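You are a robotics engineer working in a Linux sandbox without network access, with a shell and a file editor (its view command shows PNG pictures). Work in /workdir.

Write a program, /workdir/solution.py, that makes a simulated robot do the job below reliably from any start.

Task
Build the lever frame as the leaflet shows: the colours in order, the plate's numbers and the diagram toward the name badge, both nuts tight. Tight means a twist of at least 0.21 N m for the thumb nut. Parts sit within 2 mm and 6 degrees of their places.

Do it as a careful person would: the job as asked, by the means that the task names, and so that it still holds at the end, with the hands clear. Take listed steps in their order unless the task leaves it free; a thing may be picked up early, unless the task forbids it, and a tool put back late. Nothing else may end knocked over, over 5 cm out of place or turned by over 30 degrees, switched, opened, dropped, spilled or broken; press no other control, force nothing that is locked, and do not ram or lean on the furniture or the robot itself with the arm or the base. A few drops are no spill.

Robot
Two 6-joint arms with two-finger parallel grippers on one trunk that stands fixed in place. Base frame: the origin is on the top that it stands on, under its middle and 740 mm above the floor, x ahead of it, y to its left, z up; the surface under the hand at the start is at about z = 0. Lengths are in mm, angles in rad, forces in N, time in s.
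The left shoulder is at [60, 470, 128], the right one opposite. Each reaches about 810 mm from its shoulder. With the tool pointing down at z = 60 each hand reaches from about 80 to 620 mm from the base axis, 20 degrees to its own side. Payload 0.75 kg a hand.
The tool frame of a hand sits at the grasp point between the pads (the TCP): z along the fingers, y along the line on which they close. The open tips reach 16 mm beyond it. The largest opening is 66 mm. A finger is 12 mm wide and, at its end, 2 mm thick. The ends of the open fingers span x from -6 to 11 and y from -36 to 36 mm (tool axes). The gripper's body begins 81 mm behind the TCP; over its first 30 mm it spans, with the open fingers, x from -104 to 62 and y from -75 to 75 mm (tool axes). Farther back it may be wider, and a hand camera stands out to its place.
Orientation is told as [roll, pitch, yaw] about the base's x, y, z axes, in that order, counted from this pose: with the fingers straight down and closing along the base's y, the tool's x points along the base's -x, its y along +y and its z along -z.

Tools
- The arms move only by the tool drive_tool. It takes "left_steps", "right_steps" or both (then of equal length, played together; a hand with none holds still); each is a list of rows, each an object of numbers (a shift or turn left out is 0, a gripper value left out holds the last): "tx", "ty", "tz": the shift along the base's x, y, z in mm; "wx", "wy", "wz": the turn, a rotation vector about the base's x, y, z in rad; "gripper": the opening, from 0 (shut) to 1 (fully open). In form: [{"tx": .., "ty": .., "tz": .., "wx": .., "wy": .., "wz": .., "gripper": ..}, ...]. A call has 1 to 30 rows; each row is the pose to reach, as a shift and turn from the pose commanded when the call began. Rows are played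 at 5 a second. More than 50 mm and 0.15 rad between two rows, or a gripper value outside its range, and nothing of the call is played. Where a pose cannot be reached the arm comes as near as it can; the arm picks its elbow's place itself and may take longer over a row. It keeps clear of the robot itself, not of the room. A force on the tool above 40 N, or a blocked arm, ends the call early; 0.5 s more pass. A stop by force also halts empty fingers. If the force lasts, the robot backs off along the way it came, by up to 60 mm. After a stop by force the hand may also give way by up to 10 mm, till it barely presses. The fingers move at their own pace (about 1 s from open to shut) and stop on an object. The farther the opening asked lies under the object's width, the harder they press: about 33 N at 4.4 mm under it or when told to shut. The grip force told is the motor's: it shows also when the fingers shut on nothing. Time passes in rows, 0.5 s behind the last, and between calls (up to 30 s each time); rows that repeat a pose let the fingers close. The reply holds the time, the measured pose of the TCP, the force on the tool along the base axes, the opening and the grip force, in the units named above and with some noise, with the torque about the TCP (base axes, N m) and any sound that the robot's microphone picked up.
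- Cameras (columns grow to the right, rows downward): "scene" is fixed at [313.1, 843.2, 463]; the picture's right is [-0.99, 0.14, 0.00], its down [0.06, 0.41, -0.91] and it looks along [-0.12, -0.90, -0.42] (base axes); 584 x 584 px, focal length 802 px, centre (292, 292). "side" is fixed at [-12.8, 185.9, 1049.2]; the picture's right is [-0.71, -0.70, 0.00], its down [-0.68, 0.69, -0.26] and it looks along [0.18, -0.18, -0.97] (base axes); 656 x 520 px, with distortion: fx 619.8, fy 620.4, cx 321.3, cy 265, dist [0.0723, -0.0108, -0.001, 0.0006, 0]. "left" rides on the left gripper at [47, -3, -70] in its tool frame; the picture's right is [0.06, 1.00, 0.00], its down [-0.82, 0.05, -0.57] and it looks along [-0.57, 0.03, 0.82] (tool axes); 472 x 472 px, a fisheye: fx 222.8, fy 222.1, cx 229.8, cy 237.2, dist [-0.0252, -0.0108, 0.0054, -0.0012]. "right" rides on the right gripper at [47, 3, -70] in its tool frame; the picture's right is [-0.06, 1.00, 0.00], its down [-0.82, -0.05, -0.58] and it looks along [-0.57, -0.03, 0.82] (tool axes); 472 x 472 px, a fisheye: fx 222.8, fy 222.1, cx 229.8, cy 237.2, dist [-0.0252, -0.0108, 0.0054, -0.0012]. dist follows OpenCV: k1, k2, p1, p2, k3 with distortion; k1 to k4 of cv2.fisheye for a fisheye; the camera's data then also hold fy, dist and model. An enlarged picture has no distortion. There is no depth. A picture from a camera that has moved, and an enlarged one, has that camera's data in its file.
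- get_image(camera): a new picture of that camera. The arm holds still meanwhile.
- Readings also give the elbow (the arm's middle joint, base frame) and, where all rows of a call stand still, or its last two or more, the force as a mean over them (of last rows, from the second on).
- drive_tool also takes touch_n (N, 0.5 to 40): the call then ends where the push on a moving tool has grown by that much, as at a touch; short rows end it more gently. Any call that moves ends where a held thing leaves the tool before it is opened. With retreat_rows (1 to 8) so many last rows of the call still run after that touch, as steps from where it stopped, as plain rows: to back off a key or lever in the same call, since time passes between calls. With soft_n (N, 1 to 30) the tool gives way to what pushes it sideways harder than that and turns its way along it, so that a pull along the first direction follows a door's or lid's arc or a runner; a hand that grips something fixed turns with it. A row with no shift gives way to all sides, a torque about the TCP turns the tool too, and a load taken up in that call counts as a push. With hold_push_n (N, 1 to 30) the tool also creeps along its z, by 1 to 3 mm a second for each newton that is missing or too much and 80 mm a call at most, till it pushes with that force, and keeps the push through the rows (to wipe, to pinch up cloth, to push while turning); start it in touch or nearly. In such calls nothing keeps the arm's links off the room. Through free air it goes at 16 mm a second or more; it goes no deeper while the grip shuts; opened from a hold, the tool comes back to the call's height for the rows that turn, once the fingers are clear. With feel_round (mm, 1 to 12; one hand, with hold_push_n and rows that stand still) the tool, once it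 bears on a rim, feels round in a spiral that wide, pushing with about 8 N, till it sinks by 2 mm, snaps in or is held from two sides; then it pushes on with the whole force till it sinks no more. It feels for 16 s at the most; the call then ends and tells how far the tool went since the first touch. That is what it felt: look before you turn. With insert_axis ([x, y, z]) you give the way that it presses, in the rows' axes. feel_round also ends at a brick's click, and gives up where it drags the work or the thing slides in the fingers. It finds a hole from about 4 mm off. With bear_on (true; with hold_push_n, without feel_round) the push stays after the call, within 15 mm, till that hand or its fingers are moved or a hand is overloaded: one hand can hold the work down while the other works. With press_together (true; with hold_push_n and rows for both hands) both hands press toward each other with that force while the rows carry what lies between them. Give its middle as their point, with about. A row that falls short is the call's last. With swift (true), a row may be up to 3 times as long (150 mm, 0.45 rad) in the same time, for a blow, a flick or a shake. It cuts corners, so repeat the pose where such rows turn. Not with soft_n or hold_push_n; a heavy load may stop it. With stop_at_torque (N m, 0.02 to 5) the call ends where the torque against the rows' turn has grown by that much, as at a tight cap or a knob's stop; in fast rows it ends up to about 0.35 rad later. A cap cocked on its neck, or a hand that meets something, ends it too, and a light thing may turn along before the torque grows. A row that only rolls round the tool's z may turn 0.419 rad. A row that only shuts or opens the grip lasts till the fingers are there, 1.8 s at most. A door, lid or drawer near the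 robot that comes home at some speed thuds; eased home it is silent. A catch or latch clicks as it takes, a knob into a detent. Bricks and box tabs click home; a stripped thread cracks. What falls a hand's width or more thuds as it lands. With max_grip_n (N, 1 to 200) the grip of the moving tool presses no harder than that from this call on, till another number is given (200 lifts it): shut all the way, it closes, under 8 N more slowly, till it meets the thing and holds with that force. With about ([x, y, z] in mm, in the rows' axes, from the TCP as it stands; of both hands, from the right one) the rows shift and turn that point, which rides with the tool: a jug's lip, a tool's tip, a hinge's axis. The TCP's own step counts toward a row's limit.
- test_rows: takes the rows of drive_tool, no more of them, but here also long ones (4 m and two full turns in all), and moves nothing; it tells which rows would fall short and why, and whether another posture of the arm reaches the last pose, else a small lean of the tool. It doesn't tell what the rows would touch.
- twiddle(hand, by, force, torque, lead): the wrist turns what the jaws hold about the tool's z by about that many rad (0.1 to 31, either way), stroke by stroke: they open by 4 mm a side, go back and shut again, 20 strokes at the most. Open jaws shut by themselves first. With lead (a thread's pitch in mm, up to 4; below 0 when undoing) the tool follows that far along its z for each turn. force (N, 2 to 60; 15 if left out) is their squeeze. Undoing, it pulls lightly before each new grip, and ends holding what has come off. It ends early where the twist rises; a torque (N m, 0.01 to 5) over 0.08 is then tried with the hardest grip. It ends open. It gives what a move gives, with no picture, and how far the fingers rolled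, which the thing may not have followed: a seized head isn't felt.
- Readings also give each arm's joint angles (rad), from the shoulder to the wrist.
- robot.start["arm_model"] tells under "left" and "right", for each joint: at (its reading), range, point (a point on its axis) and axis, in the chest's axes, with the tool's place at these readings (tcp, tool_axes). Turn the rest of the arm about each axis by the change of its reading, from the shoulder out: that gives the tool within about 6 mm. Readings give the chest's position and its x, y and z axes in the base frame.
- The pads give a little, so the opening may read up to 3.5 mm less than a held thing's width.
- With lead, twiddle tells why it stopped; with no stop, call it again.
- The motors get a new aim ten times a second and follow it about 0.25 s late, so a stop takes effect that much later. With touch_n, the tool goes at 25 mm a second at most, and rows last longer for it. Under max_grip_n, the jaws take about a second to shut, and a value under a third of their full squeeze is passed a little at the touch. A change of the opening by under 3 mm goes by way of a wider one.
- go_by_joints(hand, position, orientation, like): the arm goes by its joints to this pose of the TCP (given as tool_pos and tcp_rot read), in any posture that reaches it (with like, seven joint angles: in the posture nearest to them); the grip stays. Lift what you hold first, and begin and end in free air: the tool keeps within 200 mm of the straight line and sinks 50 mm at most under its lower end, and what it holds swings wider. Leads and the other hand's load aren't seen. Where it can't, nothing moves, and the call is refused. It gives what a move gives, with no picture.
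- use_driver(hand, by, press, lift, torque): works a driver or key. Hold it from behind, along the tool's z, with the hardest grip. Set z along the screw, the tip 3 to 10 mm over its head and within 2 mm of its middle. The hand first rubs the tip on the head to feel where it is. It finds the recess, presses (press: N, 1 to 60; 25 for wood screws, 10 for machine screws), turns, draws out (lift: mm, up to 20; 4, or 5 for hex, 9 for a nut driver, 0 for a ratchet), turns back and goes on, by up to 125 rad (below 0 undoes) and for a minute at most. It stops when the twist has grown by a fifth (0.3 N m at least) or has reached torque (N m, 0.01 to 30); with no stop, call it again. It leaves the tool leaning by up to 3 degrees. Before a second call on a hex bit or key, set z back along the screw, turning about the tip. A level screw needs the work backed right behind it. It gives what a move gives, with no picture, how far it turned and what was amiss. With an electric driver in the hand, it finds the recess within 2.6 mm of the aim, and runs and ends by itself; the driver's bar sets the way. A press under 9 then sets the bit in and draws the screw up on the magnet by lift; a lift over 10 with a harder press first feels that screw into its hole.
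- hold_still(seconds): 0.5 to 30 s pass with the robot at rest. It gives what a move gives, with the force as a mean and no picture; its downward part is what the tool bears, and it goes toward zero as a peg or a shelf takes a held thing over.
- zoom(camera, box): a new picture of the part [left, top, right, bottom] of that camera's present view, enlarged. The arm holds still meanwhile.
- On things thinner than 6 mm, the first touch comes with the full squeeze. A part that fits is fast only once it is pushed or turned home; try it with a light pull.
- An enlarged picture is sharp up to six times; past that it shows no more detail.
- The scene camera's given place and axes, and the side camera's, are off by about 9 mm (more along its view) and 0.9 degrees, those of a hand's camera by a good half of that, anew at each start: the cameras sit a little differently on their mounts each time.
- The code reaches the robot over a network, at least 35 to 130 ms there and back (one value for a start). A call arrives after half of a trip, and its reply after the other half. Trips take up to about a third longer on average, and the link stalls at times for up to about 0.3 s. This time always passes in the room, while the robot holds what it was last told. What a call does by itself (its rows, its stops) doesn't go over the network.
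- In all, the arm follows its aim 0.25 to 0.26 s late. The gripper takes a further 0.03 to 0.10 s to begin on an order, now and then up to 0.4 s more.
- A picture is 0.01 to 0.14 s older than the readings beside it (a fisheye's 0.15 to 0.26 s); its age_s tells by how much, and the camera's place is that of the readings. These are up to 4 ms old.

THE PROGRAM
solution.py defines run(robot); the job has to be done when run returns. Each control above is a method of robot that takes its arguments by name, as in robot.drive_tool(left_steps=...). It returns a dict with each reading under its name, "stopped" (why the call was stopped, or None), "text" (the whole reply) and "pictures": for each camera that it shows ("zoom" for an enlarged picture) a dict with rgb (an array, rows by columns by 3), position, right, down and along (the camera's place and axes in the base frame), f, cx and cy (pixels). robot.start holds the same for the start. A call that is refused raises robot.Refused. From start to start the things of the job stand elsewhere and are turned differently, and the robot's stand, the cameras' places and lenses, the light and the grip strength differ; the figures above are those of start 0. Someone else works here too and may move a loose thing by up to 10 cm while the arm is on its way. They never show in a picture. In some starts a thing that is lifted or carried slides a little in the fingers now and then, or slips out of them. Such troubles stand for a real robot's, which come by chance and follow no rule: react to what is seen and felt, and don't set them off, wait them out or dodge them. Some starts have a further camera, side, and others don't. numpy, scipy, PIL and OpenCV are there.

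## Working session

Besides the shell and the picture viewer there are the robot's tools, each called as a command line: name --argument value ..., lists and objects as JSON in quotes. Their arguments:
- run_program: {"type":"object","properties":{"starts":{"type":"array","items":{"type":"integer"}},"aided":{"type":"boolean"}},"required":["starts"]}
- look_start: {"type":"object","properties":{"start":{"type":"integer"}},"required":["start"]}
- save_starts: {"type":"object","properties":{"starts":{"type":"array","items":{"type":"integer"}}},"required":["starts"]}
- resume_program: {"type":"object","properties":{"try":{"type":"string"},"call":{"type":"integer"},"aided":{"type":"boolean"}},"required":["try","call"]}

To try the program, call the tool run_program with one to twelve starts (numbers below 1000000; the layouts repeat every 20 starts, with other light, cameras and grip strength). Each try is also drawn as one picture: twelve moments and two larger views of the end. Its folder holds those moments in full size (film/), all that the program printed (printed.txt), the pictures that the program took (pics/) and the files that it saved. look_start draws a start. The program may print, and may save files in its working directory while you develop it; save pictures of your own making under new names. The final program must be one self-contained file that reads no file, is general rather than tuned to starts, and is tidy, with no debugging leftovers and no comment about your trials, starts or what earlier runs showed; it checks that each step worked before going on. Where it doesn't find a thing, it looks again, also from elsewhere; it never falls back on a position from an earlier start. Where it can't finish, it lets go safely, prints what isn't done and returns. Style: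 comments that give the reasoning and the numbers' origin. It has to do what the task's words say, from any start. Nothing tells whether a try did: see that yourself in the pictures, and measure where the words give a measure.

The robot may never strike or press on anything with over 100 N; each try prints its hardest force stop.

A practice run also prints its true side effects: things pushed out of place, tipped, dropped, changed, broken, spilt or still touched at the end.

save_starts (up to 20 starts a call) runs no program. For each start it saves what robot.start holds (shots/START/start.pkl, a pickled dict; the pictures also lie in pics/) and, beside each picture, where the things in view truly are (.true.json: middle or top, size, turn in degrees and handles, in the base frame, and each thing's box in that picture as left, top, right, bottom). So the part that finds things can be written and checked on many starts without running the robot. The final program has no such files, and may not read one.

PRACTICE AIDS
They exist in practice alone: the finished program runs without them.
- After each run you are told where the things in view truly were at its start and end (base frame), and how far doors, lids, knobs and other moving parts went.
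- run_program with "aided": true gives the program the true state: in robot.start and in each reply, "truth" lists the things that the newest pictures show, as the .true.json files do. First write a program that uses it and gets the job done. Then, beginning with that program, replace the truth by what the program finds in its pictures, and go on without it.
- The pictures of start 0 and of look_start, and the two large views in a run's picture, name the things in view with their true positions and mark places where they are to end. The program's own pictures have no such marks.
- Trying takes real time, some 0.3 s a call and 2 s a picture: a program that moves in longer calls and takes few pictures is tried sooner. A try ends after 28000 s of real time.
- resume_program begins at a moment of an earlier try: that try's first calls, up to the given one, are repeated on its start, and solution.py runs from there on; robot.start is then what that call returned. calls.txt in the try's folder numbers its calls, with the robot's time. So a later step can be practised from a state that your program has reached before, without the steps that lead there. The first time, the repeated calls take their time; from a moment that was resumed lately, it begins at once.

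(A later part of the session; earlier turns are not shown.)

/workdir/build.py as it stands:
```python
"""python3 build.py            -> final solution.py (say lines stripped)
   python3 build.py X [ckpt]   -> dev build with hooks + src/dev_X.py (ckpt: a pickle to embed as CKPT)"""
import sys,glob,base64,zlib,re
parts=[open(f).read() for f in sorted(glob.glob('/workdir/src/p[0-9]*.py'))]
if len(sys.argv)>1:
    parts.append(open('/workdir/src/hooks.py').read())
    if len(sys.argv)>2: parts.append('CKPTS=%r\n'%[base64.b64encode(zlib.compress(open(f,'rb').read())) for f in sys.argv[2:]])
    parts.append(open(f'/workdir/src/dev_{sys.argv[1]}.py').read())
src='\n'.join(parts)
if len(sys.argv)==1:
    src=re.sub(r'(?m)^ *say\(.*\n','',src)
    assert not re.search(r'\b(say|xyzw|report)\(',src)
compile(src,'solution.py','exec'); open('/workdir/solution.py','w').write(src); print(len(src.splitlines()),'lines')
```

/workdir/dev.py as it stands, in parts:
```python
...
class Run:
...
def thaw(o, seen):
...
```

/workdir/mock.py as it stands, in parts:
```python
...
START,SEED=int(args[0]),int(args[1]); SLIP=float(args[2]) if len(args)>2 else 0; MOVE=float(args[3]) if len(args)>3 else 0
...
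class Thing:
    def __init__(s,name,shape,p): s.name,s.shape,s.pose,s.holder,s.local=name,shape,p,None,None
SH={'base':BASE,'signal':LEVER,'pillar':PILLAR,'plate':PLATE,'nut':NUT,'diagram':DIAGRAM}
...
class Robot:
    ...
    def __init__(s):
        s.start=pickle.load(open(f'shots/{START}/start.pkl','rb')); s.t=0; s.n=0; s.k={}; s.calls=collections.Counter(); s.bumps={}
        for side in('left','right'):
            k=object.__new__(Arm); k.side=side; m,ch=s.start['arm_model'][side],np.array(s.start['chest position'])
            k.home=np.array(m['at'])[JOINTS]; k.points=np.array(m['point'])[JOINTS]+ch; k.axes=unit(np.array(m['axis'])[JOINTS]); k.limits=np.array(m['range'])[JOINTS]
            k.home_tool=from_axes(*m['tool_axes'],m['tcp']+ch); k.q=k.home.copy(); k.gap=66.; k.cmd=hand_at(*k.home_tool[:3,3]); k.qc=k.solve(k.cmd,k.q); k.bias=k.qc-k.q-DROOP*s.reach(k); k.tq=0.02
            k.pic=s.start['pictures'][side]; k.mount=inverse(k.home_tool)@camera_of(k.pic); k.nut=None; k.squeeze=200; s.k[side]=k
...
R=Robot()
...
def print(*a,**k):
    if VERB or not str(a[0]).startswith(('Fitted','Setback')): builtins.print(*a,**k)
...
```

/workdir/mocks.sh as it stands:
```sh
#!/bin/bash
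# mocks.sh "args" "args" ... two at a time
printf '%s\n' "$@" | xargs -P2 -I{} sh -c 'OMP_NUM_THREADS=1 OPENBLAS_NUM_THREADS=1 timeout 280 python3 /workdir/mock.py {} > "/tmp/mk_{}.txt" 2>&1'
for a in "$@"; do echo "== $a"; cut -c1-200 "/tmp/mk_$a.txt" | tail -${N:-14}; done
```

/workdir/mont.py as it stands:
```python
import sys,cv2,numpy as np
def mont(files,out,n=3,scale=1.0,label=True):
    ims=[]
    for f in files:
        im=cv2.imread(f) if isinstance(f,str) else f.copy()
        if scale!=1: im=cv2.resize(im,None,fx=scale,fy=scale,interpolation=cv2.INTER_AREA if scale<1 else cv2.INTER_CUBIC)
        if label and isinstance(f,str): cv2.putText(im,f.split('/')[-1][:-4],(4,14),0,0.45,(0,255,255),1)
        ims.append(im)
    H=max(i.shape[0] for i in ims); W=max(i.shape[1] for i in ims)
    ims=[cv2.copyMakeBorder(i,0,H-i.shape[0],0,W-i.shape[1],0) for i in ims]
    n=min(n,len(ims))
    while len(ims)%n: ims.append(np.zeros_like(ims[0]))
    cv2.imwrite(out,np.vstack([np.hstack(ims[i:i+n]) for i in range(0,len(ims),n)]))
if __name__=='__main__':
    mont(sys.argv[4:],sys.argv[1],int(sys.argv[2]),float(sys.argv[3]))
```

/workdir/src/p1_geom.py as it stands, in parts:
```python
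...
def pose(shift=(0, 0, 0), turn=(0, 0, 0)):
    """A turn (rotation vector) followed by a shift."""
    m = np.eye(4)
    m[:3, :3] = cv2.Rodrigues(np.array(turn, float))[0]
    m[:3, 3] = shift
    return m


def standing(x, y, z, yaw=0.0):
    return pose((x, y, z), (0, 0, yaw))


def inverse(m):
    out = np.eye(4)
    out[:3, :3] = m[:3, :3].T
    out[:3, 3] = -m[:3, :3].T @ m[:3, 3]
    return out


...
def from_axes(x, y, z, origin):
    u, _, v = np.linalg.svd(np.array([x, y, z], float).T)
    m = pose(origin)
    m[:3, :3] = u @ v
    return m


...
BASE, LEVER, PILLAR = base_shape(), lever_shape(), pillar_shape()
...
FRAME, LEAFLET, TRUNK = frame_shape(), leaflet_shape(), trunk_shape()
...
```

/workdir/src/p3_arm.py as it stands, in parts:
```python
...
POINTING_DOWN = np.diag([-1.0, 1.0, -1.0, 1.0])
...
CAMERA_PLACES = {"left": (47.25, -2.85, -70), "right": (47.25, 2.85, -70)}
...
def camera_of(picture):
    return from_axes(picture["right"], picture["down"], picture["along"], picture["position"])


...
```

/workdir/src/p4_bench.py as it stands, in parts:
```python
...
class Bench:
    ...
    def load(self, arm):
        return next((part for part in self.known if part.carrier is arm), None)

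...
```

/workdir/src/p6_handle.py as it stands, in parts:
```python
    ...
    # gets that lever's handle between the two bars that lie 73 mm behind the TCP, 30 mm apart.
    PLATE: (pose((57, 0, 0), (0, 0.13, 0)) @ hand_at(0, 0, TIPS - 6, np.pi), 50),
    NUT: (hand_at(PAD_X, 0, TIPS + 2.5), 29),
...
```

```bash
cd /workdir; cut -c1-200 "/tmp/mk_0 1.txt" | tail -22; echo; cut -c1-200 "/tmp/mk_3 2 0.1.txt" | tail -22; cat mock.py
```

```text
[273 370] TROUBLE the base is not where it was  miss337 < locate_base367 < sight394 < slip_on95 < put_on_stud119 < set_nut180
[282 388] TROUBLE the base is not where it was  miss337 < locate_base367 < check_frame433 < recover357
[288 393] TROUBLE the base is not where it was  miss337 < locate_base367 < check_frame433 < recover357
[294 399] TROUBLE the base is not where it was  miss337 < locate_base367 < check_frame433 < recover357
[300 405] TROUBLE the base is not where it was  miss337 < locate_base367 < check_frame433 < recover357
[306 411] TROUBLE the base is not where it was  miss337 < locate_base367 < check_frame433 < recover357
[312 416] TROUBLE the base is not where it was  miss337 < locate_base367 < check_frame433 < recover357
[318 422] TROUBLE the base is not where it was  miss337 < locate_base367 < check_frame433 < recover357
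Not done: the left nut, the right nut, the diagram
start 0 seed 1 sim 446 cpu 50 {15: 52, 16: 1} 
 bumps {('left', 'hand', 'red signal lever'): (320, np.float64(-2.7)), ('left', 'hand', 'blue signal lever'): (322, np.float64(-3.4))}
 ends [array([289.5, 310.4, 223.9]), array([ 291.1, -310.6,  225.6])] OFF: ['track diagram', 'thumb nut', 'thumb nut']

[49] ** dropped yellow signal lever [332.7 312.1   0.    0.    0.   22.4]
[50 59] TROUBLE the left hand's load has turned or slipped  play189 < move216 < travel141 < dip_in28 < set_lever59
   narrow 6 91 dip_in < set_lever < attempt < build
[148] ** dropped black signal lever [ 201.9  236.6   21.8  -35.3 -106.1  106.1]
[149 211] TROUBLE the left hand's load has turned or slipped  play189 < move216 < travel141 < dip_in28 < set_lever59
[221] ** dropped brown signal lever [197.7 311.3   8.9  -1.1  90.    1.1]
[222 335] TROUBLE the left hand's load has turned or slipped  play189 < move216 < travel141 < dip_in28 < set_lever59
[298] ** dropped brown signal lever [190.7 385.1  21.8 -62.9 -78.3  78.3]
[299 431] TROUBLE the left hand's load has turned or slipped  play189 < move216 < travel141 < set_down197 < fetch320 < set_lever55
[344 509] TROUBLE not found: brown lever  find319 < recover356
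[388 583] TROUBLE not found: brown lever  find319 < recover356
Not done: the brown lever, the white lever, the left pillar, the right pillar, the plate, the left nut, the right nut, the diagram
start 3 seed 2 sim 586 cpu 60 {15: 119, 6: 1} 
 bumps {}
 ends [array([290.1, 309.3, 223.9]), array([ 290. , -309. ,  225.6])] OFF: ['brown signal lever', 'white signal lever', 'slotted plate', 'spacer pillar', 'spacer pillar', 'track diagram', 'thumb nut',
"""Logic test without the simulator: ideal vision, a crude world. python3 mock.py START SEED [slip] [move] [-v]"""
import sys,pickle,json,glob,time,collections
import numpy as np, cv2
for f in sorted(glob.glob('/workdir/src/p[0-9]*.py')): exec(compile(open(f).read(),f,'exec'))
np.set_printoptions(precision=1,suppress=True,linewidth=170)
VERB='-v' in sys.argv; args=[a for a in sys.argv[1:] if a[0]!='-']
START,SEED=int(args[0]),int(args[1]); SLIP=float(args[2]) if len(args)>2 else 0; MOVE=float(args[3]) if len(args)>3 else 0
ONLY=args[4] if len(args)>4 else ''
rng=np.random.default_rng(SEED)
def xyzw(m): return np.r_[m[:3,3],np.degrees(turn_of(m))]
WAYS=collections.Counter()
def say(*a):
    if a[0]=='   way':
        WAYS[a[1]]+=1
        if a[1]<15 and not VERB: print('   narrow',a[1],R.n,' < '.join(f.name for f in __import__('traceback').extract_stack()[-3:-7:-1]))
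    if VERB or a[0] in('TROUBLE',): print(f'[{R.n} {R.t:.0f}]',*a,*([' < '.join(f.name+str(f.lineno) for f in __import__('traceback').extract_tb(a[1].__traceback__)[:0:-1])] if a[0]=='TROUBLE' else []))
def report(job,part=None): return ''
class Thing:
    def __init__(s,name,shape,p): s.name,s.shape,s.pose,s.holder,s.local=name,shape,p,None,None
SH={'base':BASE,'signal':LEVER,'pillar':PILLAR,'plate':PLATE,'nut':NUT,'diagram':DIAGRAM}
W=[]
for c in ['scene','side','left','right']:
    try: th=json.load(open(f'shots/{START}/pics/000_{c}.true.json'))['things']
    except FileNotFoundError: continue
    for t in th:
        sh=next((v for k,v in SH.items() if k in t['name']),None)
        if sh and not any(np.linalg.norm(w.pose[:2,3]-t['centre'][:2])<3 for w in W):
            W.append(Thing(t['name'],sh,standing(*t['centre'][:2],{BASE:0,PLATE:18}.get(sh,6),np.radians(t['yaw']))))
assert len(W)==13,len(W)
B=next(w for w in W if w.shape is BASE)
class Refused(Exception): pass
class Robot:
    Refused=Refused
    def __init__(s):
        s.start=pickle.load(open(f'shots/{START}/start.pkl','rb')); s.t=0; s.n=0; s.k={}; s.calls=collections.Counter(); s.bumps={}
        for side in('left','right'):
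            k=object.__new__(Arm); k.side=side; m,ch=s.start['arm_model'][side],np.array(s.start['chest position'])
            k.home=np.array(m['at'])[JOINTS]; k.points=np.array(m['point'])[JOINTS]+ch; k.axes=unit(np.array(m['axis'])[JOINTS]); k.limits=np.array(m['range'])[JOINTS]
            k.home_tool=from_axes(*m['tool_axes'],m['tcp']+ch); k.q=k.home.copy(); k.gap=66.; k.cmd=hand_at(*k.home_tool[:3,3]); k.qc=k.solve(k.cmd,k.q); k.bias=k.qc-k.q-DROOP*s.reach(k); k.tq=0.02
            k.pic=s.start['pictures'][side]; k.mount=inverse(k.home_tool)@camera_of(k.pic); k.nut=None; k.squeeze=200; s.k[side]=k
    def reach(s,k): return np.linalg.norm((apply(k.forward(k.q)[0],(0,0,-110))-k.points[1])[:2])/400
    def reply(s,name,dt):
        s.n+=1; s.t+=dt+0.15; s.calls[name]+=1; out=dict(stopped=None,text='',time=s.t)
        for side,k in s.k.items():
            m=k.forward(k.q)[0]; r=(m@POINTING_DOWN)[:3,:3]
            out[side+'_tool_pos']=m[:3,3]; out[side+'_tcp_rot']=[np.arctan2(r[2,1],r[2,2]),-np.arcsin(r[2,0]),np.arctan2(r[1,0],r[0,0])]
            out[side+'_joint angles']=np.insert(k.q,2,0); out[side+'_finger_gap']=k.gap; out[side+'_ft_torque']=[0,0,k.tq]; out[side+'_ft_force']=[0,0,1]
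        return out
    def hold_still(s,seconds): return s.reply('hold',seconds)
    def test_rows(s,**k): return s.reply('test',0)
    def get_image(s,camera,name=None):
        k=s.k[camera]; c=k.forward(k.q)[0]@k.mount; out=s.reply('pic',0)
        out['pictures']={name or camera:dict(k.pic,position=c[:3,3],right=c[:3,0],down=c[:3,1],along=c[:3,2])}; return out
    def zoom(s,camera,box):
        assert 0<=box[0]<box[2]<=472 and 0<=box[1]<box[3]<=472,box
        return s.get_image(camera,'zoom')
    def land(s,w,fall):
        w.holder=None; loc=inverse(B.pose)@w.pose
        if not fall:
            seats={LEVER:[standing(x,ROW_Y,18) for x in SOCKET_X],PILLAR:[standing(x,ROW_Y,18) for x in(-122,122)],NUT:[standing(x,ROW_Y,65) for x in(-122,122)],PLATE:[standing(0,ROW_Y,PLATE_Z)],DIAGRAM:[standing(0,44,18)]}[w.shape]
            for seat in seats:
                if np.linalg.norm((loc[:3,3]-seat[:3,3])*[1,1,.5])<6:
                    w.pose=B.pose@seat
                    if w.shape in ROUND_SHAPES: w.pose=level(w.pose@standing(0,0,0,yaw_of(loc)),seat[2,3])
                    elif abs(wrap(yaw_of(loc)))>0.2: print('!! WRONG WAY ROUND',w.name)
                    return
            h=heights(w.shape,w.pose).min()
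            if h>4: print('!! let go in the air',w.name,h)
            if tilt_of(w.pose)<0.15: w.pose=level(w.pose,0)
            else: w.pose=raised(w.pose,-h)
            if VERB: print('   put down',w.name,xyzw(w.pose))
            return
        rests=[np.eye(4)]+TOPPLED.get(w.shape,[pose((0,0,5),(np.pi,0,0))]*(w.shape is PLATE))*3
        for _ in range(200):
            p=standing(*(w.pose[:2,3]+rng.normal(size=2)*(30+_)),0,rng.uniform(-np.pi,np.pi) if w.shape not in(PLATE,DIAGRAM) else yaw_of(w.pose)+rng.normal()*.2)@rests[rng.integers(len(rests))]
            if all(clearance(w.shape,p,o.shape,o.pose)>1 for o in W if o is not w) and clearance(w.shape,p,LEAFLET,np.eye(4))>1: break
        w.pose=p; print(f'[{s.n}] ** dropped',w.name,xyzw(p))
    def fingers(s,k,g):
        tool=k.forward(k.q)[0]; held=next((w for w in W if w.holder is k),None)
        if g>k.gap+1 or g>60:
            k.gap=g; k.nut=None
            if held: s.land(held,False)
        elif g<k.gap-1 and not held and not k.nut:
            pts=np.array([(x,y,z) for x in(-1,3.7,8.5) for z in(4,8,11,13,15.5) for y in np.arange(-k.gap/2,k.gap/2,.25)])
            for w in W:
                if w is B: continue
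                so=w.shape.solids_at(w.pose); ins=(so[...,:3]@apply(tool,pts).T+so[...,3:]<0).all(1).any(0)
                if ins.any():
                    lo,hi=pts[ins,1].min(),pts[ins,1].max()
                    if hi-lo<g: continue
                    k.gap=hi-lo-.5
                    if w.shape is NUT and k.gap>23: k.gap=28.
                    if w.shape is PILLAR and 13<k.gap<18: k.gap=17.
                    VERB and print('   grasp',w.name,xyzw(inverse(w.pose)@tool@POINTING_DOWN),lo,hi); loc=inverse(B.pose)@w.pose
                    if w.shape is NUT and abs(abs(loc[0,3])-122)<1 and abs(loc[1,3]-ROW_Y)<1: k.nut=w; return
                    w.holder=k; w.local=inverse(tool)@w.pose; w.local[1,3]-=(lo+hi)/2; w.pose=tool@w.local; return
            k.gap=g
    def drive_tool(s,left_steps=None,right_steps=None,max_grip_n=None):
        k=s.k['left' if left_steps else 'right']; rows=left_steps or right_steps; assert 1<=len(rows)<=30; c0=k.cmd; dt=0.5
        if max_grip_n: k.squeeze=max_grip_n
        for r in rows:
            c=moved(c0,np.array([r[a] for a in('tx','ty','tz','wx','wy','wz')])); d=difference(c,k.cmd)
            assert np.linalg.norm(d[:3])<=50 and np.linalg.norm(d[3:])<=0.15,d
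            k.cmd=c; dt+=0.2; before=k.forward(k.q)[0]
            try: k.qc=k.solve(c,k.qc)
            except Trouble: print('!! unreachable row',c[:3,3])
            if (k.qc<k.limits[:,0]).any() or (k.qc>k.limits[:,1]).any(): s.bumps.setdefault((k.side,'joint limit'),(s.n,k.qc.round(2))); 
            rc=s.reach(k); aim=k.qc-k.bias-DROOP*rc; lag=FRICTION_LAG*[1,rc,1,1,1,1]
            k.q=np.clip(k.q,aim-lag,aim+lag); tool=k.forward(k.q)[0]
            if 'gripper' in r: assert 0<=r['gripper']<=1; s.fingers(k,r['gripper']*66); dt+=0.6
            k.tq=0.02 if not k.nut else k.tq
            if k.nut:
                turn=-difference(tool,before)[5]; z=k.nut.pose[2,3]-turn*4/6.283; k.nut.pose[2,3]=max(z,NUT_Z)
                if z<NUT_Z: k.tq=min(k.tq+turn*1.43,0.2 if k.squeeze<20 else .42)
            for w in W:
                if w.holder is k:
                    w.pose=tool@w.local
                    if w.shape is PLATE and k.squeeze<20:
                        pads=np.array([PAD_X,0,TIPS-2]); opts=[pose(pads,(0,a,0))@pose(-pads)@w.local for a in np.linspace(-.4,.4,81)]
                        w.local=min(opts,key=lambda m:(tool@m)[2,3]+50*max(0,-heights(PLATE,tool@m).min()-1)+np.linalg.norm((tool@m-getattr(w,'prev',w.pose))[:2,3])*.02); w.pose=w.prev=tool@w.local
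                    if ONLY in w.name and heights(w.shape,w.pose).min()>30 and np.linalg.norm(d[:3])>15 and rng.random()<SLIP: s.land(w,True); k.gap=0.3
            held=next((w for w in W if w.holder is k),None); o=s.k['right' if k.side=='left' else 'left']
            for nm,sh,p in [('hand',hand_shape(round(k.gap)),tool)]+([(held.name,held.shape,held.pose)] if held else []):
                for n2,s2,p2 in [(w.name,w.shape,w.pose) for w in W if w is not held and w is not k.nut]+[('leaflet',LEAFLET,np.eye(4)),('other hand',hand_shape(66),o.forward(o.q)[0])]:
                    if np.linalg.norm(p2[:3,3]-p[:3,3])>330 and n2!='leaflet': continue
                    fitting=nm!='hand' and(n2==B.name or 'plate' in nm and('signal' in n2 or 'pillar' in n2))
                    g=clearance(sh,p,s2,p2)
                    if g<-2.5 and not fitting: s.bumps.setdefault((k.side,nm,n2),(s.n,round(g,1)))
                if heights(sh,p).min()<-3: s.bumps.setdefault((k.side,nm,'table'),(s.n,round(heights(sh,p).min(),1)))
            if MOVE and not held and np.linalg.norm(d[:3])>20 and rng.random()<MOVE:
                free=[w for w in W if not w.holder and ONLY in w.name and w is not B and np.linalg.norm((w.pose-B.pose)[:2,3])>140]
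                if free:
                    w=min(free,key=lambda w:np.linalg.norm((w.pose-tool)[:2,3]))
                    for _ in range(50):
                        p=moved(w.pose,np.r_[rng.uniform(-70,70,2),0,0,0,rng.normal()*.2])
                        if all(clearance(w.shape,p,o.shape,o.pose)>5 for o in W if o is not w) and clearance(w.shape,p,LEAFLET,np.eye(4))>5 and clearance(w.shape,p,hand_shape(66),tool)>5: w.pose=p; print(f'[{s.n}] ** moved',w.name,xyzw(p)); break
        return s.reply('drive',dt)
R=Robot()
def fit(views,shape,guess,spread,blockers=NOTHING,pivot=(0,0,0),starts=4):
    if shape not in SH.values(): return Fit(np.eye(4),110,100,.9,np.eye(6)*1e3)
    for w in W:
        if w.shape is shape:
            p=w.pose
            if shape is PILLAR and guess[:3,2]@p[:3,2]<0: p=p@pose((0,0,PILLAR_TOP),(np.pi,0,0))
            d=difference(inverse(guess)@p,np.eye(4))
            if shape in ROUND_SHAPES:
                per=np.pi/6 if shape is NUT else 1e-3; p=p@standing(0,0,0,-(d[5]-wrap(d[5],per))); d=difference(inverse(guess)@p,np.eye(4)); d[5]=0
            d[:3]=apply(inverse(guess)@p,pivot)-pivot
            if (np.abs(d)<3.5*np.array(spread)+[.5,.5,.5,.01,.01,.01]).all():
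                n=sum(Outline(v,shape,p,blockers).weights.sum() for v in views)
                if n>=8: return Fit(p,n,.9*n,.8,np.diag([100]*3+[1e7]*3))
    return Fit(guess,100,30*(sum(Outline(v,shape,guess,blockers).weights.sum() for v in views)>=8),.2,np.eye(6))
def search(view,shape,rests,middle,half,yaws,blockers=NOTHING,most=8,possible=None):
    out=[]
    for w in W:
        if w.shape is shape and np.abs(w.pose[:2,3]-middle).max()<half and not w.holder and(possible is None or possible(w.pose)):
            ok=any(np.linalg.norm(difference(standing(*w.pose[:2,3],0,y)@standing(0,0,r[2,3])@from_axes(*r[:3,:3].T,(0,0,0)),w.pose)*[0,0,.015,1,1,1])<.35 for y in yaws for r in rests) or shape in ROUND_SHAPES and any(abs(tilt_of(r)-tilt_of(w.pose))<.2 and abs(r[2,3]-w.pose[2,3])<16 for r in rests)
            if ok and Outline(view,shape,w.pose,blockers).weights.sum()>.15*len(shape.points): out.append(w.pose)
    return out[:most]
class Search:
    def __init__(s,view,shape,blockers,unlike=None): s.view,s.shape,s.blockers=view,shape,blockers
    def anywhere(s,rests,yaws,middle,half): return search(s.view,s.shape,rests,middle,half,yaws,s.blockers)
    def any_way(s,place): return 0,place
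View.shades=np.zeros((1,1,3))
def looks_like(view,part,place,blockers):
    return part.shape is not LEVER or min(W,key=lambda w:np.linalg.norm((w.pose-place)[:3,3])).name.split()[0]==part.name.split()[0]
import builtins
def print(*a,**k):
    if VERB or not str(a[0]).startswith(('Fitted','Setback')): builtins.print(*a,**k)
if 'FROM' in __import__('os').environ:
    _steps=Job.steps
    def steps(s):
        st=_steps(s); k=int(__import__('os').environ['FROM'])
        for name,f,part,a in st[:k]:
            seat=standing(a,ROW_Y,18) if part.shape is LEVER else standing(a*122,ROW_Y,18)
            w=min(W,key=lambda w:np.linalg.norm((w.pose-part.pose)[:3,3])); w.pose=B.pose@seat; part.carrier,part.local,part.fitted=s.base,seat,True
        if 'KNOCK' in __import__('os').environ: s.forget(s.levers[int(__import__('os').environ['KNOCK'])],fell=True)
        return st
    Job.steps=steps
t=time.time(); run(R)
print('start',START,'seed',SEED,'sim',round(R.t),'cpu',round(time.time()-t),dict(WAYS),'\n bumps',R.bumps)
bad=[w.name for w in W if w is not B and (np.abs((inverse(B.pose)@w.pose)[:2,3])>[130,50]).any() or w.holder]
print(' ends',[k.forward(k.q)[0][:3,3] for k in R.k.values()],'OFF:',bad)
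```

```bash
cd /workdir; python3 - <<'E'
s=open('mock.py').read()
s=s.replace("    if shape not in SH.values(): return","    if shape is FRAME: shape=BASE\n    if shape not in SH.values(): return")
s=s.replace("def __init__(s,view,shape,blockers,unlike=None): s.view,s.shape,s.blockers=view,shape,blockers","def __init__(s,view,shape,blockers,unlike=None): s.view,s.shape,s.blockers=view,BASE if shape is FRAME else shape,blockers")
s=s.replace("        return st\n","        return st[:int(__import__('os').environ.get('UPTO',99))]\n")
s=s.replace("print('start',START,'seed',SEED,'sim',round(R.t)","print('start',START,'seed',SEED,'calls',R.n,'sim',round(R.t)")
open('mock.py','w').write(s)
E
FROM=8 UPTO=9 N=6 ./mocks.sh "0 1" "1 1" "2 1" "3 1" "4 1" "5 1" "6 1" "7 1" "8 1" "9 1" "10 1" "11 1" "12 1" "13 1" "14 1" "15 1" "16 1" "17 1" "18 1" "19 1" | grep -v "ends\|==\|is built" | paste - - | sed 's/np.float64//g; s/signal lever//g' | cut -c1-190
```

```text
start 0 seed 1 calls 85 sim 96 cpu 4 {15: 8, 16: 1} 	 bumps {}
start 1 seed 1 calls 86 sim 100 cpu 4 {15: 8, 16: 1} 	 bumps {}
start 2 seed 1 calls 83 sim 96 cpu 4 {15: 8, 16: 1} 	 bumps {}
start 3 seed 1 calls 89 sim 99 cpu 8 {15: 8, 16: 1} 	 bumps {}
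start 4 seed 1 calls 85 sim 97 cpu 5 {15: 8, 16: 1} 	 bumps {}
start 5 seed 1 calls 85 sim 96 cpu 6 {15: 8, 16: 1} 	 bumps {}
[173 243] TROUBLE not found: plate  find319 < recover356	[215 315] TROUBLE not found: plate  find319 < recover356
Not done: the plate	start 6 seed 1 calls 218 sim 318 cpu 18 {15: 77, 16: 1} 
 bumps {}	start 7 seed 1 calls 85 sim 99 cpu 4 {15: 8, 16: 1} 
 bumps {}	start 8 seed 1 calls 89 sim 101 cpu 8 {15: 8, 16: 1} 
 bumps {}	start 9 seed 1 calls 87 sim 99 cpu 7 {15: 8, 16: 1} 
 bumps {}	start 10 seed 1 calls 88 sim 100 cpu 6 {15: 8, 16: 1} 
 bumps {}	start 11 seed 1 calls 86 sim 99 cpu 4 {15: 8, 16: 1} 
 bumps {}	start 12 seed 1 calls 87 sim 100 cpu 4 {15: 8, 16: 1} 
 bumps {}	start 13 seed 1 calls 88 sim 99 cpu 4 {15: 8, 16: 1} 
 bumps {}	start 14 seed 1 calls 91 sim 104 cpu 4 {15: 8, 16: 1} 
 bumps {}	start 15 seed 1 calls 85 sim 97 cpu 11 {15: 8, 16: 1} 
 bumps {}	start 16 seed 1 calls 86 sim 99 cpu 3 {15: 8, 16: 1} 
 bumps {}	start 17 seed 1 calls 87 sim 100 cpu 3 {15: 8, 16: 1} 
 bumps {}	[174 241] TROUBLE not found: plate  find319 < recover356
[218 313] TROUBLE not found: plate  find319 < recover356	Not done: the plate
start 18 seed 1 calls 221 sim 316 cpu 16 {15: 80, 16: 1} 	 bumps {}
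start 19 seed 1 calls 88 sim 100 cpu 7 {15: 8, 16: 1} 	 bumps {}
```

```bash
cd /workdir; FROM=8 UPTO=9 python3 mock.py 6 1 -v 2>&1 | grep -v "way 15" | sed -n '/FOUND nut/,$p' | cut -c1-170 | head -50
```

```text
[42 45] FOUND nut [ 208. -325.    6.    0.    0.   90.]
[42 45] FOUND nut [ 208. -390.    6.    0.    0.   90.]
[44 50] check plate 0.9 [0. 0. 0. 0. 0. 0.]
   grasp slotted plate [  57.    -3.9   15.5  -11.7    0.  -179.6] -28.5 20.75
[46 53] gap 48.75 [ 0.1  0.  -0.   0.   0.  -0. ]
[51 56]    way 16 3
[53 60]    wide 0.3 0.9
[53 60] sight plate 0.9 [ 6.  -1.3 -0.6 -0.  -0.   0. ] 48.75
[54 60]    base 0.9 145 [-0. -0.  0.  0.  0.  0.]
[57 64] sight plate 0.9 [-0.  0.  0. -0.  0.  0.] 48.75
[58 65] over [ -0.1   0.  143.5   0.1   0.1  -0. ]
[60 68] sight plate 0.9 [ 0. -0.  0.  0.  0. -0.] 48.75
[60 68] PAST 139.0 0 [ -5.8  -2.6 131.9  -0.   -0.    0. ] -7.1
[64 72] sight plate 0.9 [ 0.  0. -0. -0. -0.  0.] 48.75
[64 72] SLIDE [ -7.1  -1.9 119.3   0.1   0.2  -0. ] 119.9
[68 76] sight plate 0.9 [ 0.  0.  0.  0. -0. -0.] 48.75
[68 76] SLIDE [ -7.2  -1.8 107.7   0.2   0.2   0. ] 108.3
[72 80] sight plate 0.9 [-0. -0. -0. -0.  0.  0.] 48.75
[72 80] SLIDE [-7.6 -1.5 96.3  0.2  0.3  0. ] 97.1
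[75 83] sight plate 0.9 [ 0.  0.  0.  0. -0.  0.] 48.75
[75 83] SLIDE [-7.3 -2.2 86.8  0.2  0.2  0. ] 87.2
[77 84] sight plate 0.9 [ 0.  0. -0.  0.  0. -0.] 48.75
[78 84]    base 0.9 132 [0. 0. 0. 0. 0. 0.]
[80 87] over [-0.1 -0.5 74.9 -0.  -0.   0. ]
[82 89] sight plate 0.9 [-0. -0.  0. -0. -0.  0.] 48.75
[82 89] PAST 72.0 0 [-6.  -2.6 65.  -0.  -0.   0. ] -6.9
[84 92] sight plate 0.9 [-0. -0. -0. -0.  0. -0.] 48.75
[84 92] PAST 57.5 0 [-6.  -2.6 50.5 -0.  -0.   0. ] -6.9
!! let go in the air slotted plate 50.54340685674769
   put down slotted plate [240.5  35.3   0.    0.    0.  -91. ]
[88 97]    base 0.9 351 [0. 0. 0. 0. 0. 0.]
[88 97] CONFIRM plate 0.3 [0. 0. 0. 0. 0. 0.] -0.0
Setback: the plate is not seen in its place
[88 97] TROUBLE the plate is not seen in its place  miss337 < confirm415 < set_plate174
Setback: not found: plate
[131 172] TROUBLE not found: plate  find319 < recover356
Setback: not found: plate
[173 243] TROUBLE not found: plate  find319 < recover356
Setback: not found: plate
[215 315] TROUBLE not found: plate  find319 < recover356
Not done: the plate
start 6 seed 1 calls 218 sim 318 cpu 17 {15: 77, 16: 1} 
 bumps {}
 ends [array([290.4, 309.6, 223.7]), array([ 286.2, -308.5,  230.6])] OFF: ['track diagram', 'thumb nut', 'thumb nut']
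```

```bash
cd /workdir; cp src/p6_handle.py /tmp/p6.bak; sed -i 's/pose((57, 0, 0), (0, 0.13, 0))/pose((55, 0, 0), (0, 0.0, 0))/' src/p6_handle.py; FROM=8 UPTO=9 python3 mock.py 6 1 -v 2>&1 | grep -E "grasp|PAST|survey" | cut -c1-170 | head; cp /tmp/p6.bak src/p6_handle.py; python3 - <<'E'
from dev import *
for s in (5,6,18):
    st=pickle.load(open(f'shots/{s}/start.pkl','rb'))
    for side in('left','right'):
        m,ch=st['arm_model'][side],np.array(st['chest position'])
        print(s,side,(inverse(from_axes(*m['tool_axes'],m['tcp']+ch))@camera_of(st['pictures'][side]))[:3,3], m['tcp']+ch-st[side+'_tool_pos'])
E
```

```text
[26 39] survey 0.0 [0.91, 0.91, 0.9, 0.9, 0.9, 0.9, 0.9, 0.9, 0.9, 0.9] [261.  29.   0.   0.   0. -91.]
   grasp slotted plate [  53.7   -3.9   15.6    0.     0.  -180. ] -28.5 20.75
[59 68] PAST 139.0 0 [ -5.1  -2.6 131.5  -0.    0.    0. ] -7.4
[82 90] PAST 72.0 0 [-5.3 -2.6 64.6 -0.   0.  -0. ] -7.4
[84 93] PAST 57.5 0 [-5.3 -2.6 50.1 -0.   0.  -0. ] -7.4
5 left [ 46.66  -2.53 -70.86] [-0.2  0.   0.1]
5 right [ 47.9    2.51 -69.32] [-0.   0.   0.2]
6 left [ 47.66  -2.4  -71.29] [-0.1  0.1 -0.2]
6 right [ 43.35   1.48 -64.45] [ 0.   0.  -0.1]
18 left [ 47.29  -3.35 -70.64] [ 0.  -0.2  0.2]
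18 right [ 46.89   3.59 -69.27] [ 0.1 -0.3  0.1]
```

```bash
cd /workdir; cat > ta.py <<'E'
from dev import *
for d in sorted(glob.glob('runs/03[58]_start*')):
    try: r=Run(os.path.basename(d))
    except Exception as e: print(d,'x'); continue
    out=[]
    for side in('left','right'):
        rep={n:o for n,name,k,o in r.replies}; ds=[]
        for l in r.looks:
            if l['side']==side and l['n']-1 in rep and rep[l['n']-1].get(side+'_tool_pos') is not None:
                c=camera_of(l['view'][0]); o=rep[l['n']-1]
                roll,pitch,yaw=o[side+'_tcp_rot']; R=(standing(0,0,0,yaw)@pose(turn=(0,pitch,0))@pose(turn=(roll,0,0))@POINTING_DOWN)[:3,:3]
                ds.append(np.array(o[side+'_tool_pos'])-(c[:3,3]-R@CAMERA_PLACES[side]))
        ds=np.array(ds); out.append(f"{side[0]} {np.median(ds,0).round(1)} max {np.abs(ds-np.median(ds,0)).max():.1f}")
    ck=glob.glob(d+'/ck_*.pkl'); b=''
    if ck:
        j=thaw(pickle.load(open(ck[0],'rb'))[1],{}); b=[a.bias.round(1) for a in j.arms]
    print(d[5:],*out,*b)
E
python3 ta.py 2>&1 | cut -c1-170
```

```text
035_start36 l [ 0.8 -0.1 -1.3] max 0.5 r [-0.9  0.5  0.5] max 0.5 [ 0.4 -0.  -1.6] [-1.1  0.6  0.7]
035_start37 l [-0.6 -0.4 -1.4] max 0.6 r [1.1 0.3 0.5] max 0.4 [-0.7 -0.6 -1.4] [1.1 0.3 0.5]
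035_start38 l [ 0.4  0.5 -1.2] max 0.6 r [-0.9 -0.5  0.4] max 0.5 [ 0.4  0.9 -1.1] [-0.8 -0.4  0.6]
035_start39 l [-0.6 -0.1 -1. ] max 0.5 r [ 0.8 -0.2  0.4] max 0.4 [-0.6 -0.1 -1.1] [ 1.1 -0.2  0.4]
035_start40 l [ 0.5  0.6 -1.4] max 0.7 r [-1.  -0.5  0.6] max 0.3 [ 0.5  0.7 -1.5] [-1.2 -0.6  0.5]
035_start41 l [ 0.4 -0.7 -1.3] max 0.4 r [-0.1  1.1  0.6] max 0.4 [ 0.3 -0.4 -1.3] [-0.1  1.2  0.6]
035_start42 l [-0.6 -0.3 -1.3] max 0.4 r [ 1.1 -0.   0.5] max 0.3 [-0.6 -0.4 -1.3] [ 1.5 -0.   0.4]
035_start44 l [ 0.7  0.1 -1.3] max 0.8 r [-1.   0.3  0.5] max 0.5 [ 0.8  0.2 -1.3] [-1.1  0.1  0.3]
035_start45 l [ 0.6  0.1 -1.1] max 0.5 r [-0.9  0.3  0.4] max 0.3 [ 0.8  0.1 -0.9] [-1.   0.3  0.5]
035_start46 l [ 0.7 -0.1 -1.3] max 0.5 r [-0.9  0.6  0.6] max 0.5 [ 0.5  0.1 -1.5] [-1.2  0.6  0.4]
035_start47 l [-0.6 -0.1 -1.2] max 0.5 r [ 0.9 -0.3  0.5] max 0.3 [-0.6 -0.2 -1.2] [ 1.  -0.3  0.5]
035_start48 l [ 0.6  0.  -1.1] max 0.5 r [-0.9  0.4  0.5] max 0.4 [ 0.4  0.2 -1.2] [-0.9  0.4  0.5]
038_start50 l [ 0.1  0.5 -1. ] max 0.5 r [-0.5 -0.6  0.4] max 0.5
038_start51 l [ 0.4  0.6 -1.3] max 0.4 r [-0.9 -0.5  0.5] max 0.5 [ 0.5  0.6 -1.2] [-1.  -0.4  0.5]
038_start52 l [-0.5  0.2 -1.1] max 0.5 r [ 0.6 -0.7  0.5] max 0.4 [-0.7  0.  -1. ] [ 0.7 -0.7  0.5]
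038_start53 l [-0.4  0.3 -1. ] max 1.9 r [ 0.3 -0.8  0.4] max 0.4 [-0.2  0.3 -0.7] [ 0.6 -0.6  0.4]
038_start54 l [ 0.3 -0.5 -1.1] max 0.5 r [-0.1  0.9  0.4] max 0.5
038_start55 l [ 0.3  0.5 -1. ] max 0.5 r [-0.8 -0.4  0.4] max 0.3 [ 0.4  0.5 -1. ] [-0.5 -0.2  0.5]
038_start56 l [ 0.2 -0.5 -1. ] max 0.5 r [0.1 0.9 0.4] max 1.3 [ 0.  -0.6 -1. ] [0.2 0.9 0.3]
038_start57 l [-0.2 -0.7 -1.3] max 0.5 r [0.8 0.8 0.5] max 0.4 [-0.3 -0.6 -1.3] [0.7 1.  0.5]
038_start58 l [ 0.5  0.  -0.9] max 0.4 r [-0.9  0.2  0.3] max 0.6 [ 0.8  0.2 -0.8] [-0.8  0.2  0.7]
038_start59 l [-0.6  0.3 -1.2] max 0.4 r [ 0.7 -0.8  0.5] max 0.5 [-0.7  0.2 -1. ] [ 0.7 -0.6  0.5]
038_start60 l [ 0.2 -0.7 -1.3] max 0.4 r [0.2 1.1 0.5] max 0.5 [ 0.2 -0.8 -1.1] [0.4 1.1 0.6]
038_start61 l [-0.1  0.5 -1. ] max 0.4 r [-0.2 -0.7  0.4] max 0.8 [-0.3  0.6 -0.8] [-0.2 -0.7  0.4]
```

```bash
cd /workdir; N=3 ./mocks.sh "0 1" "9 1"; python3 build.py a
```

```text
== 0 1
start 0 seed 1 calls 462 sim 669 cpu 59 {15: 42, 16: 1} 
 bumps {}
 ends [array([289.5, 310.4, 223.8]), array([ 291.1, -310.7,  225.6])] OFF: []
== 9 1
start 9 seed 1 calls 466 sim 686 cpu 52 {15: 42, 16: 1} 
 bumps {}
 ends [array([290.5, 309.3, 224.2]), array([ 289.9, -309.2,  225.5])] OFF: []
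2454 lines
```

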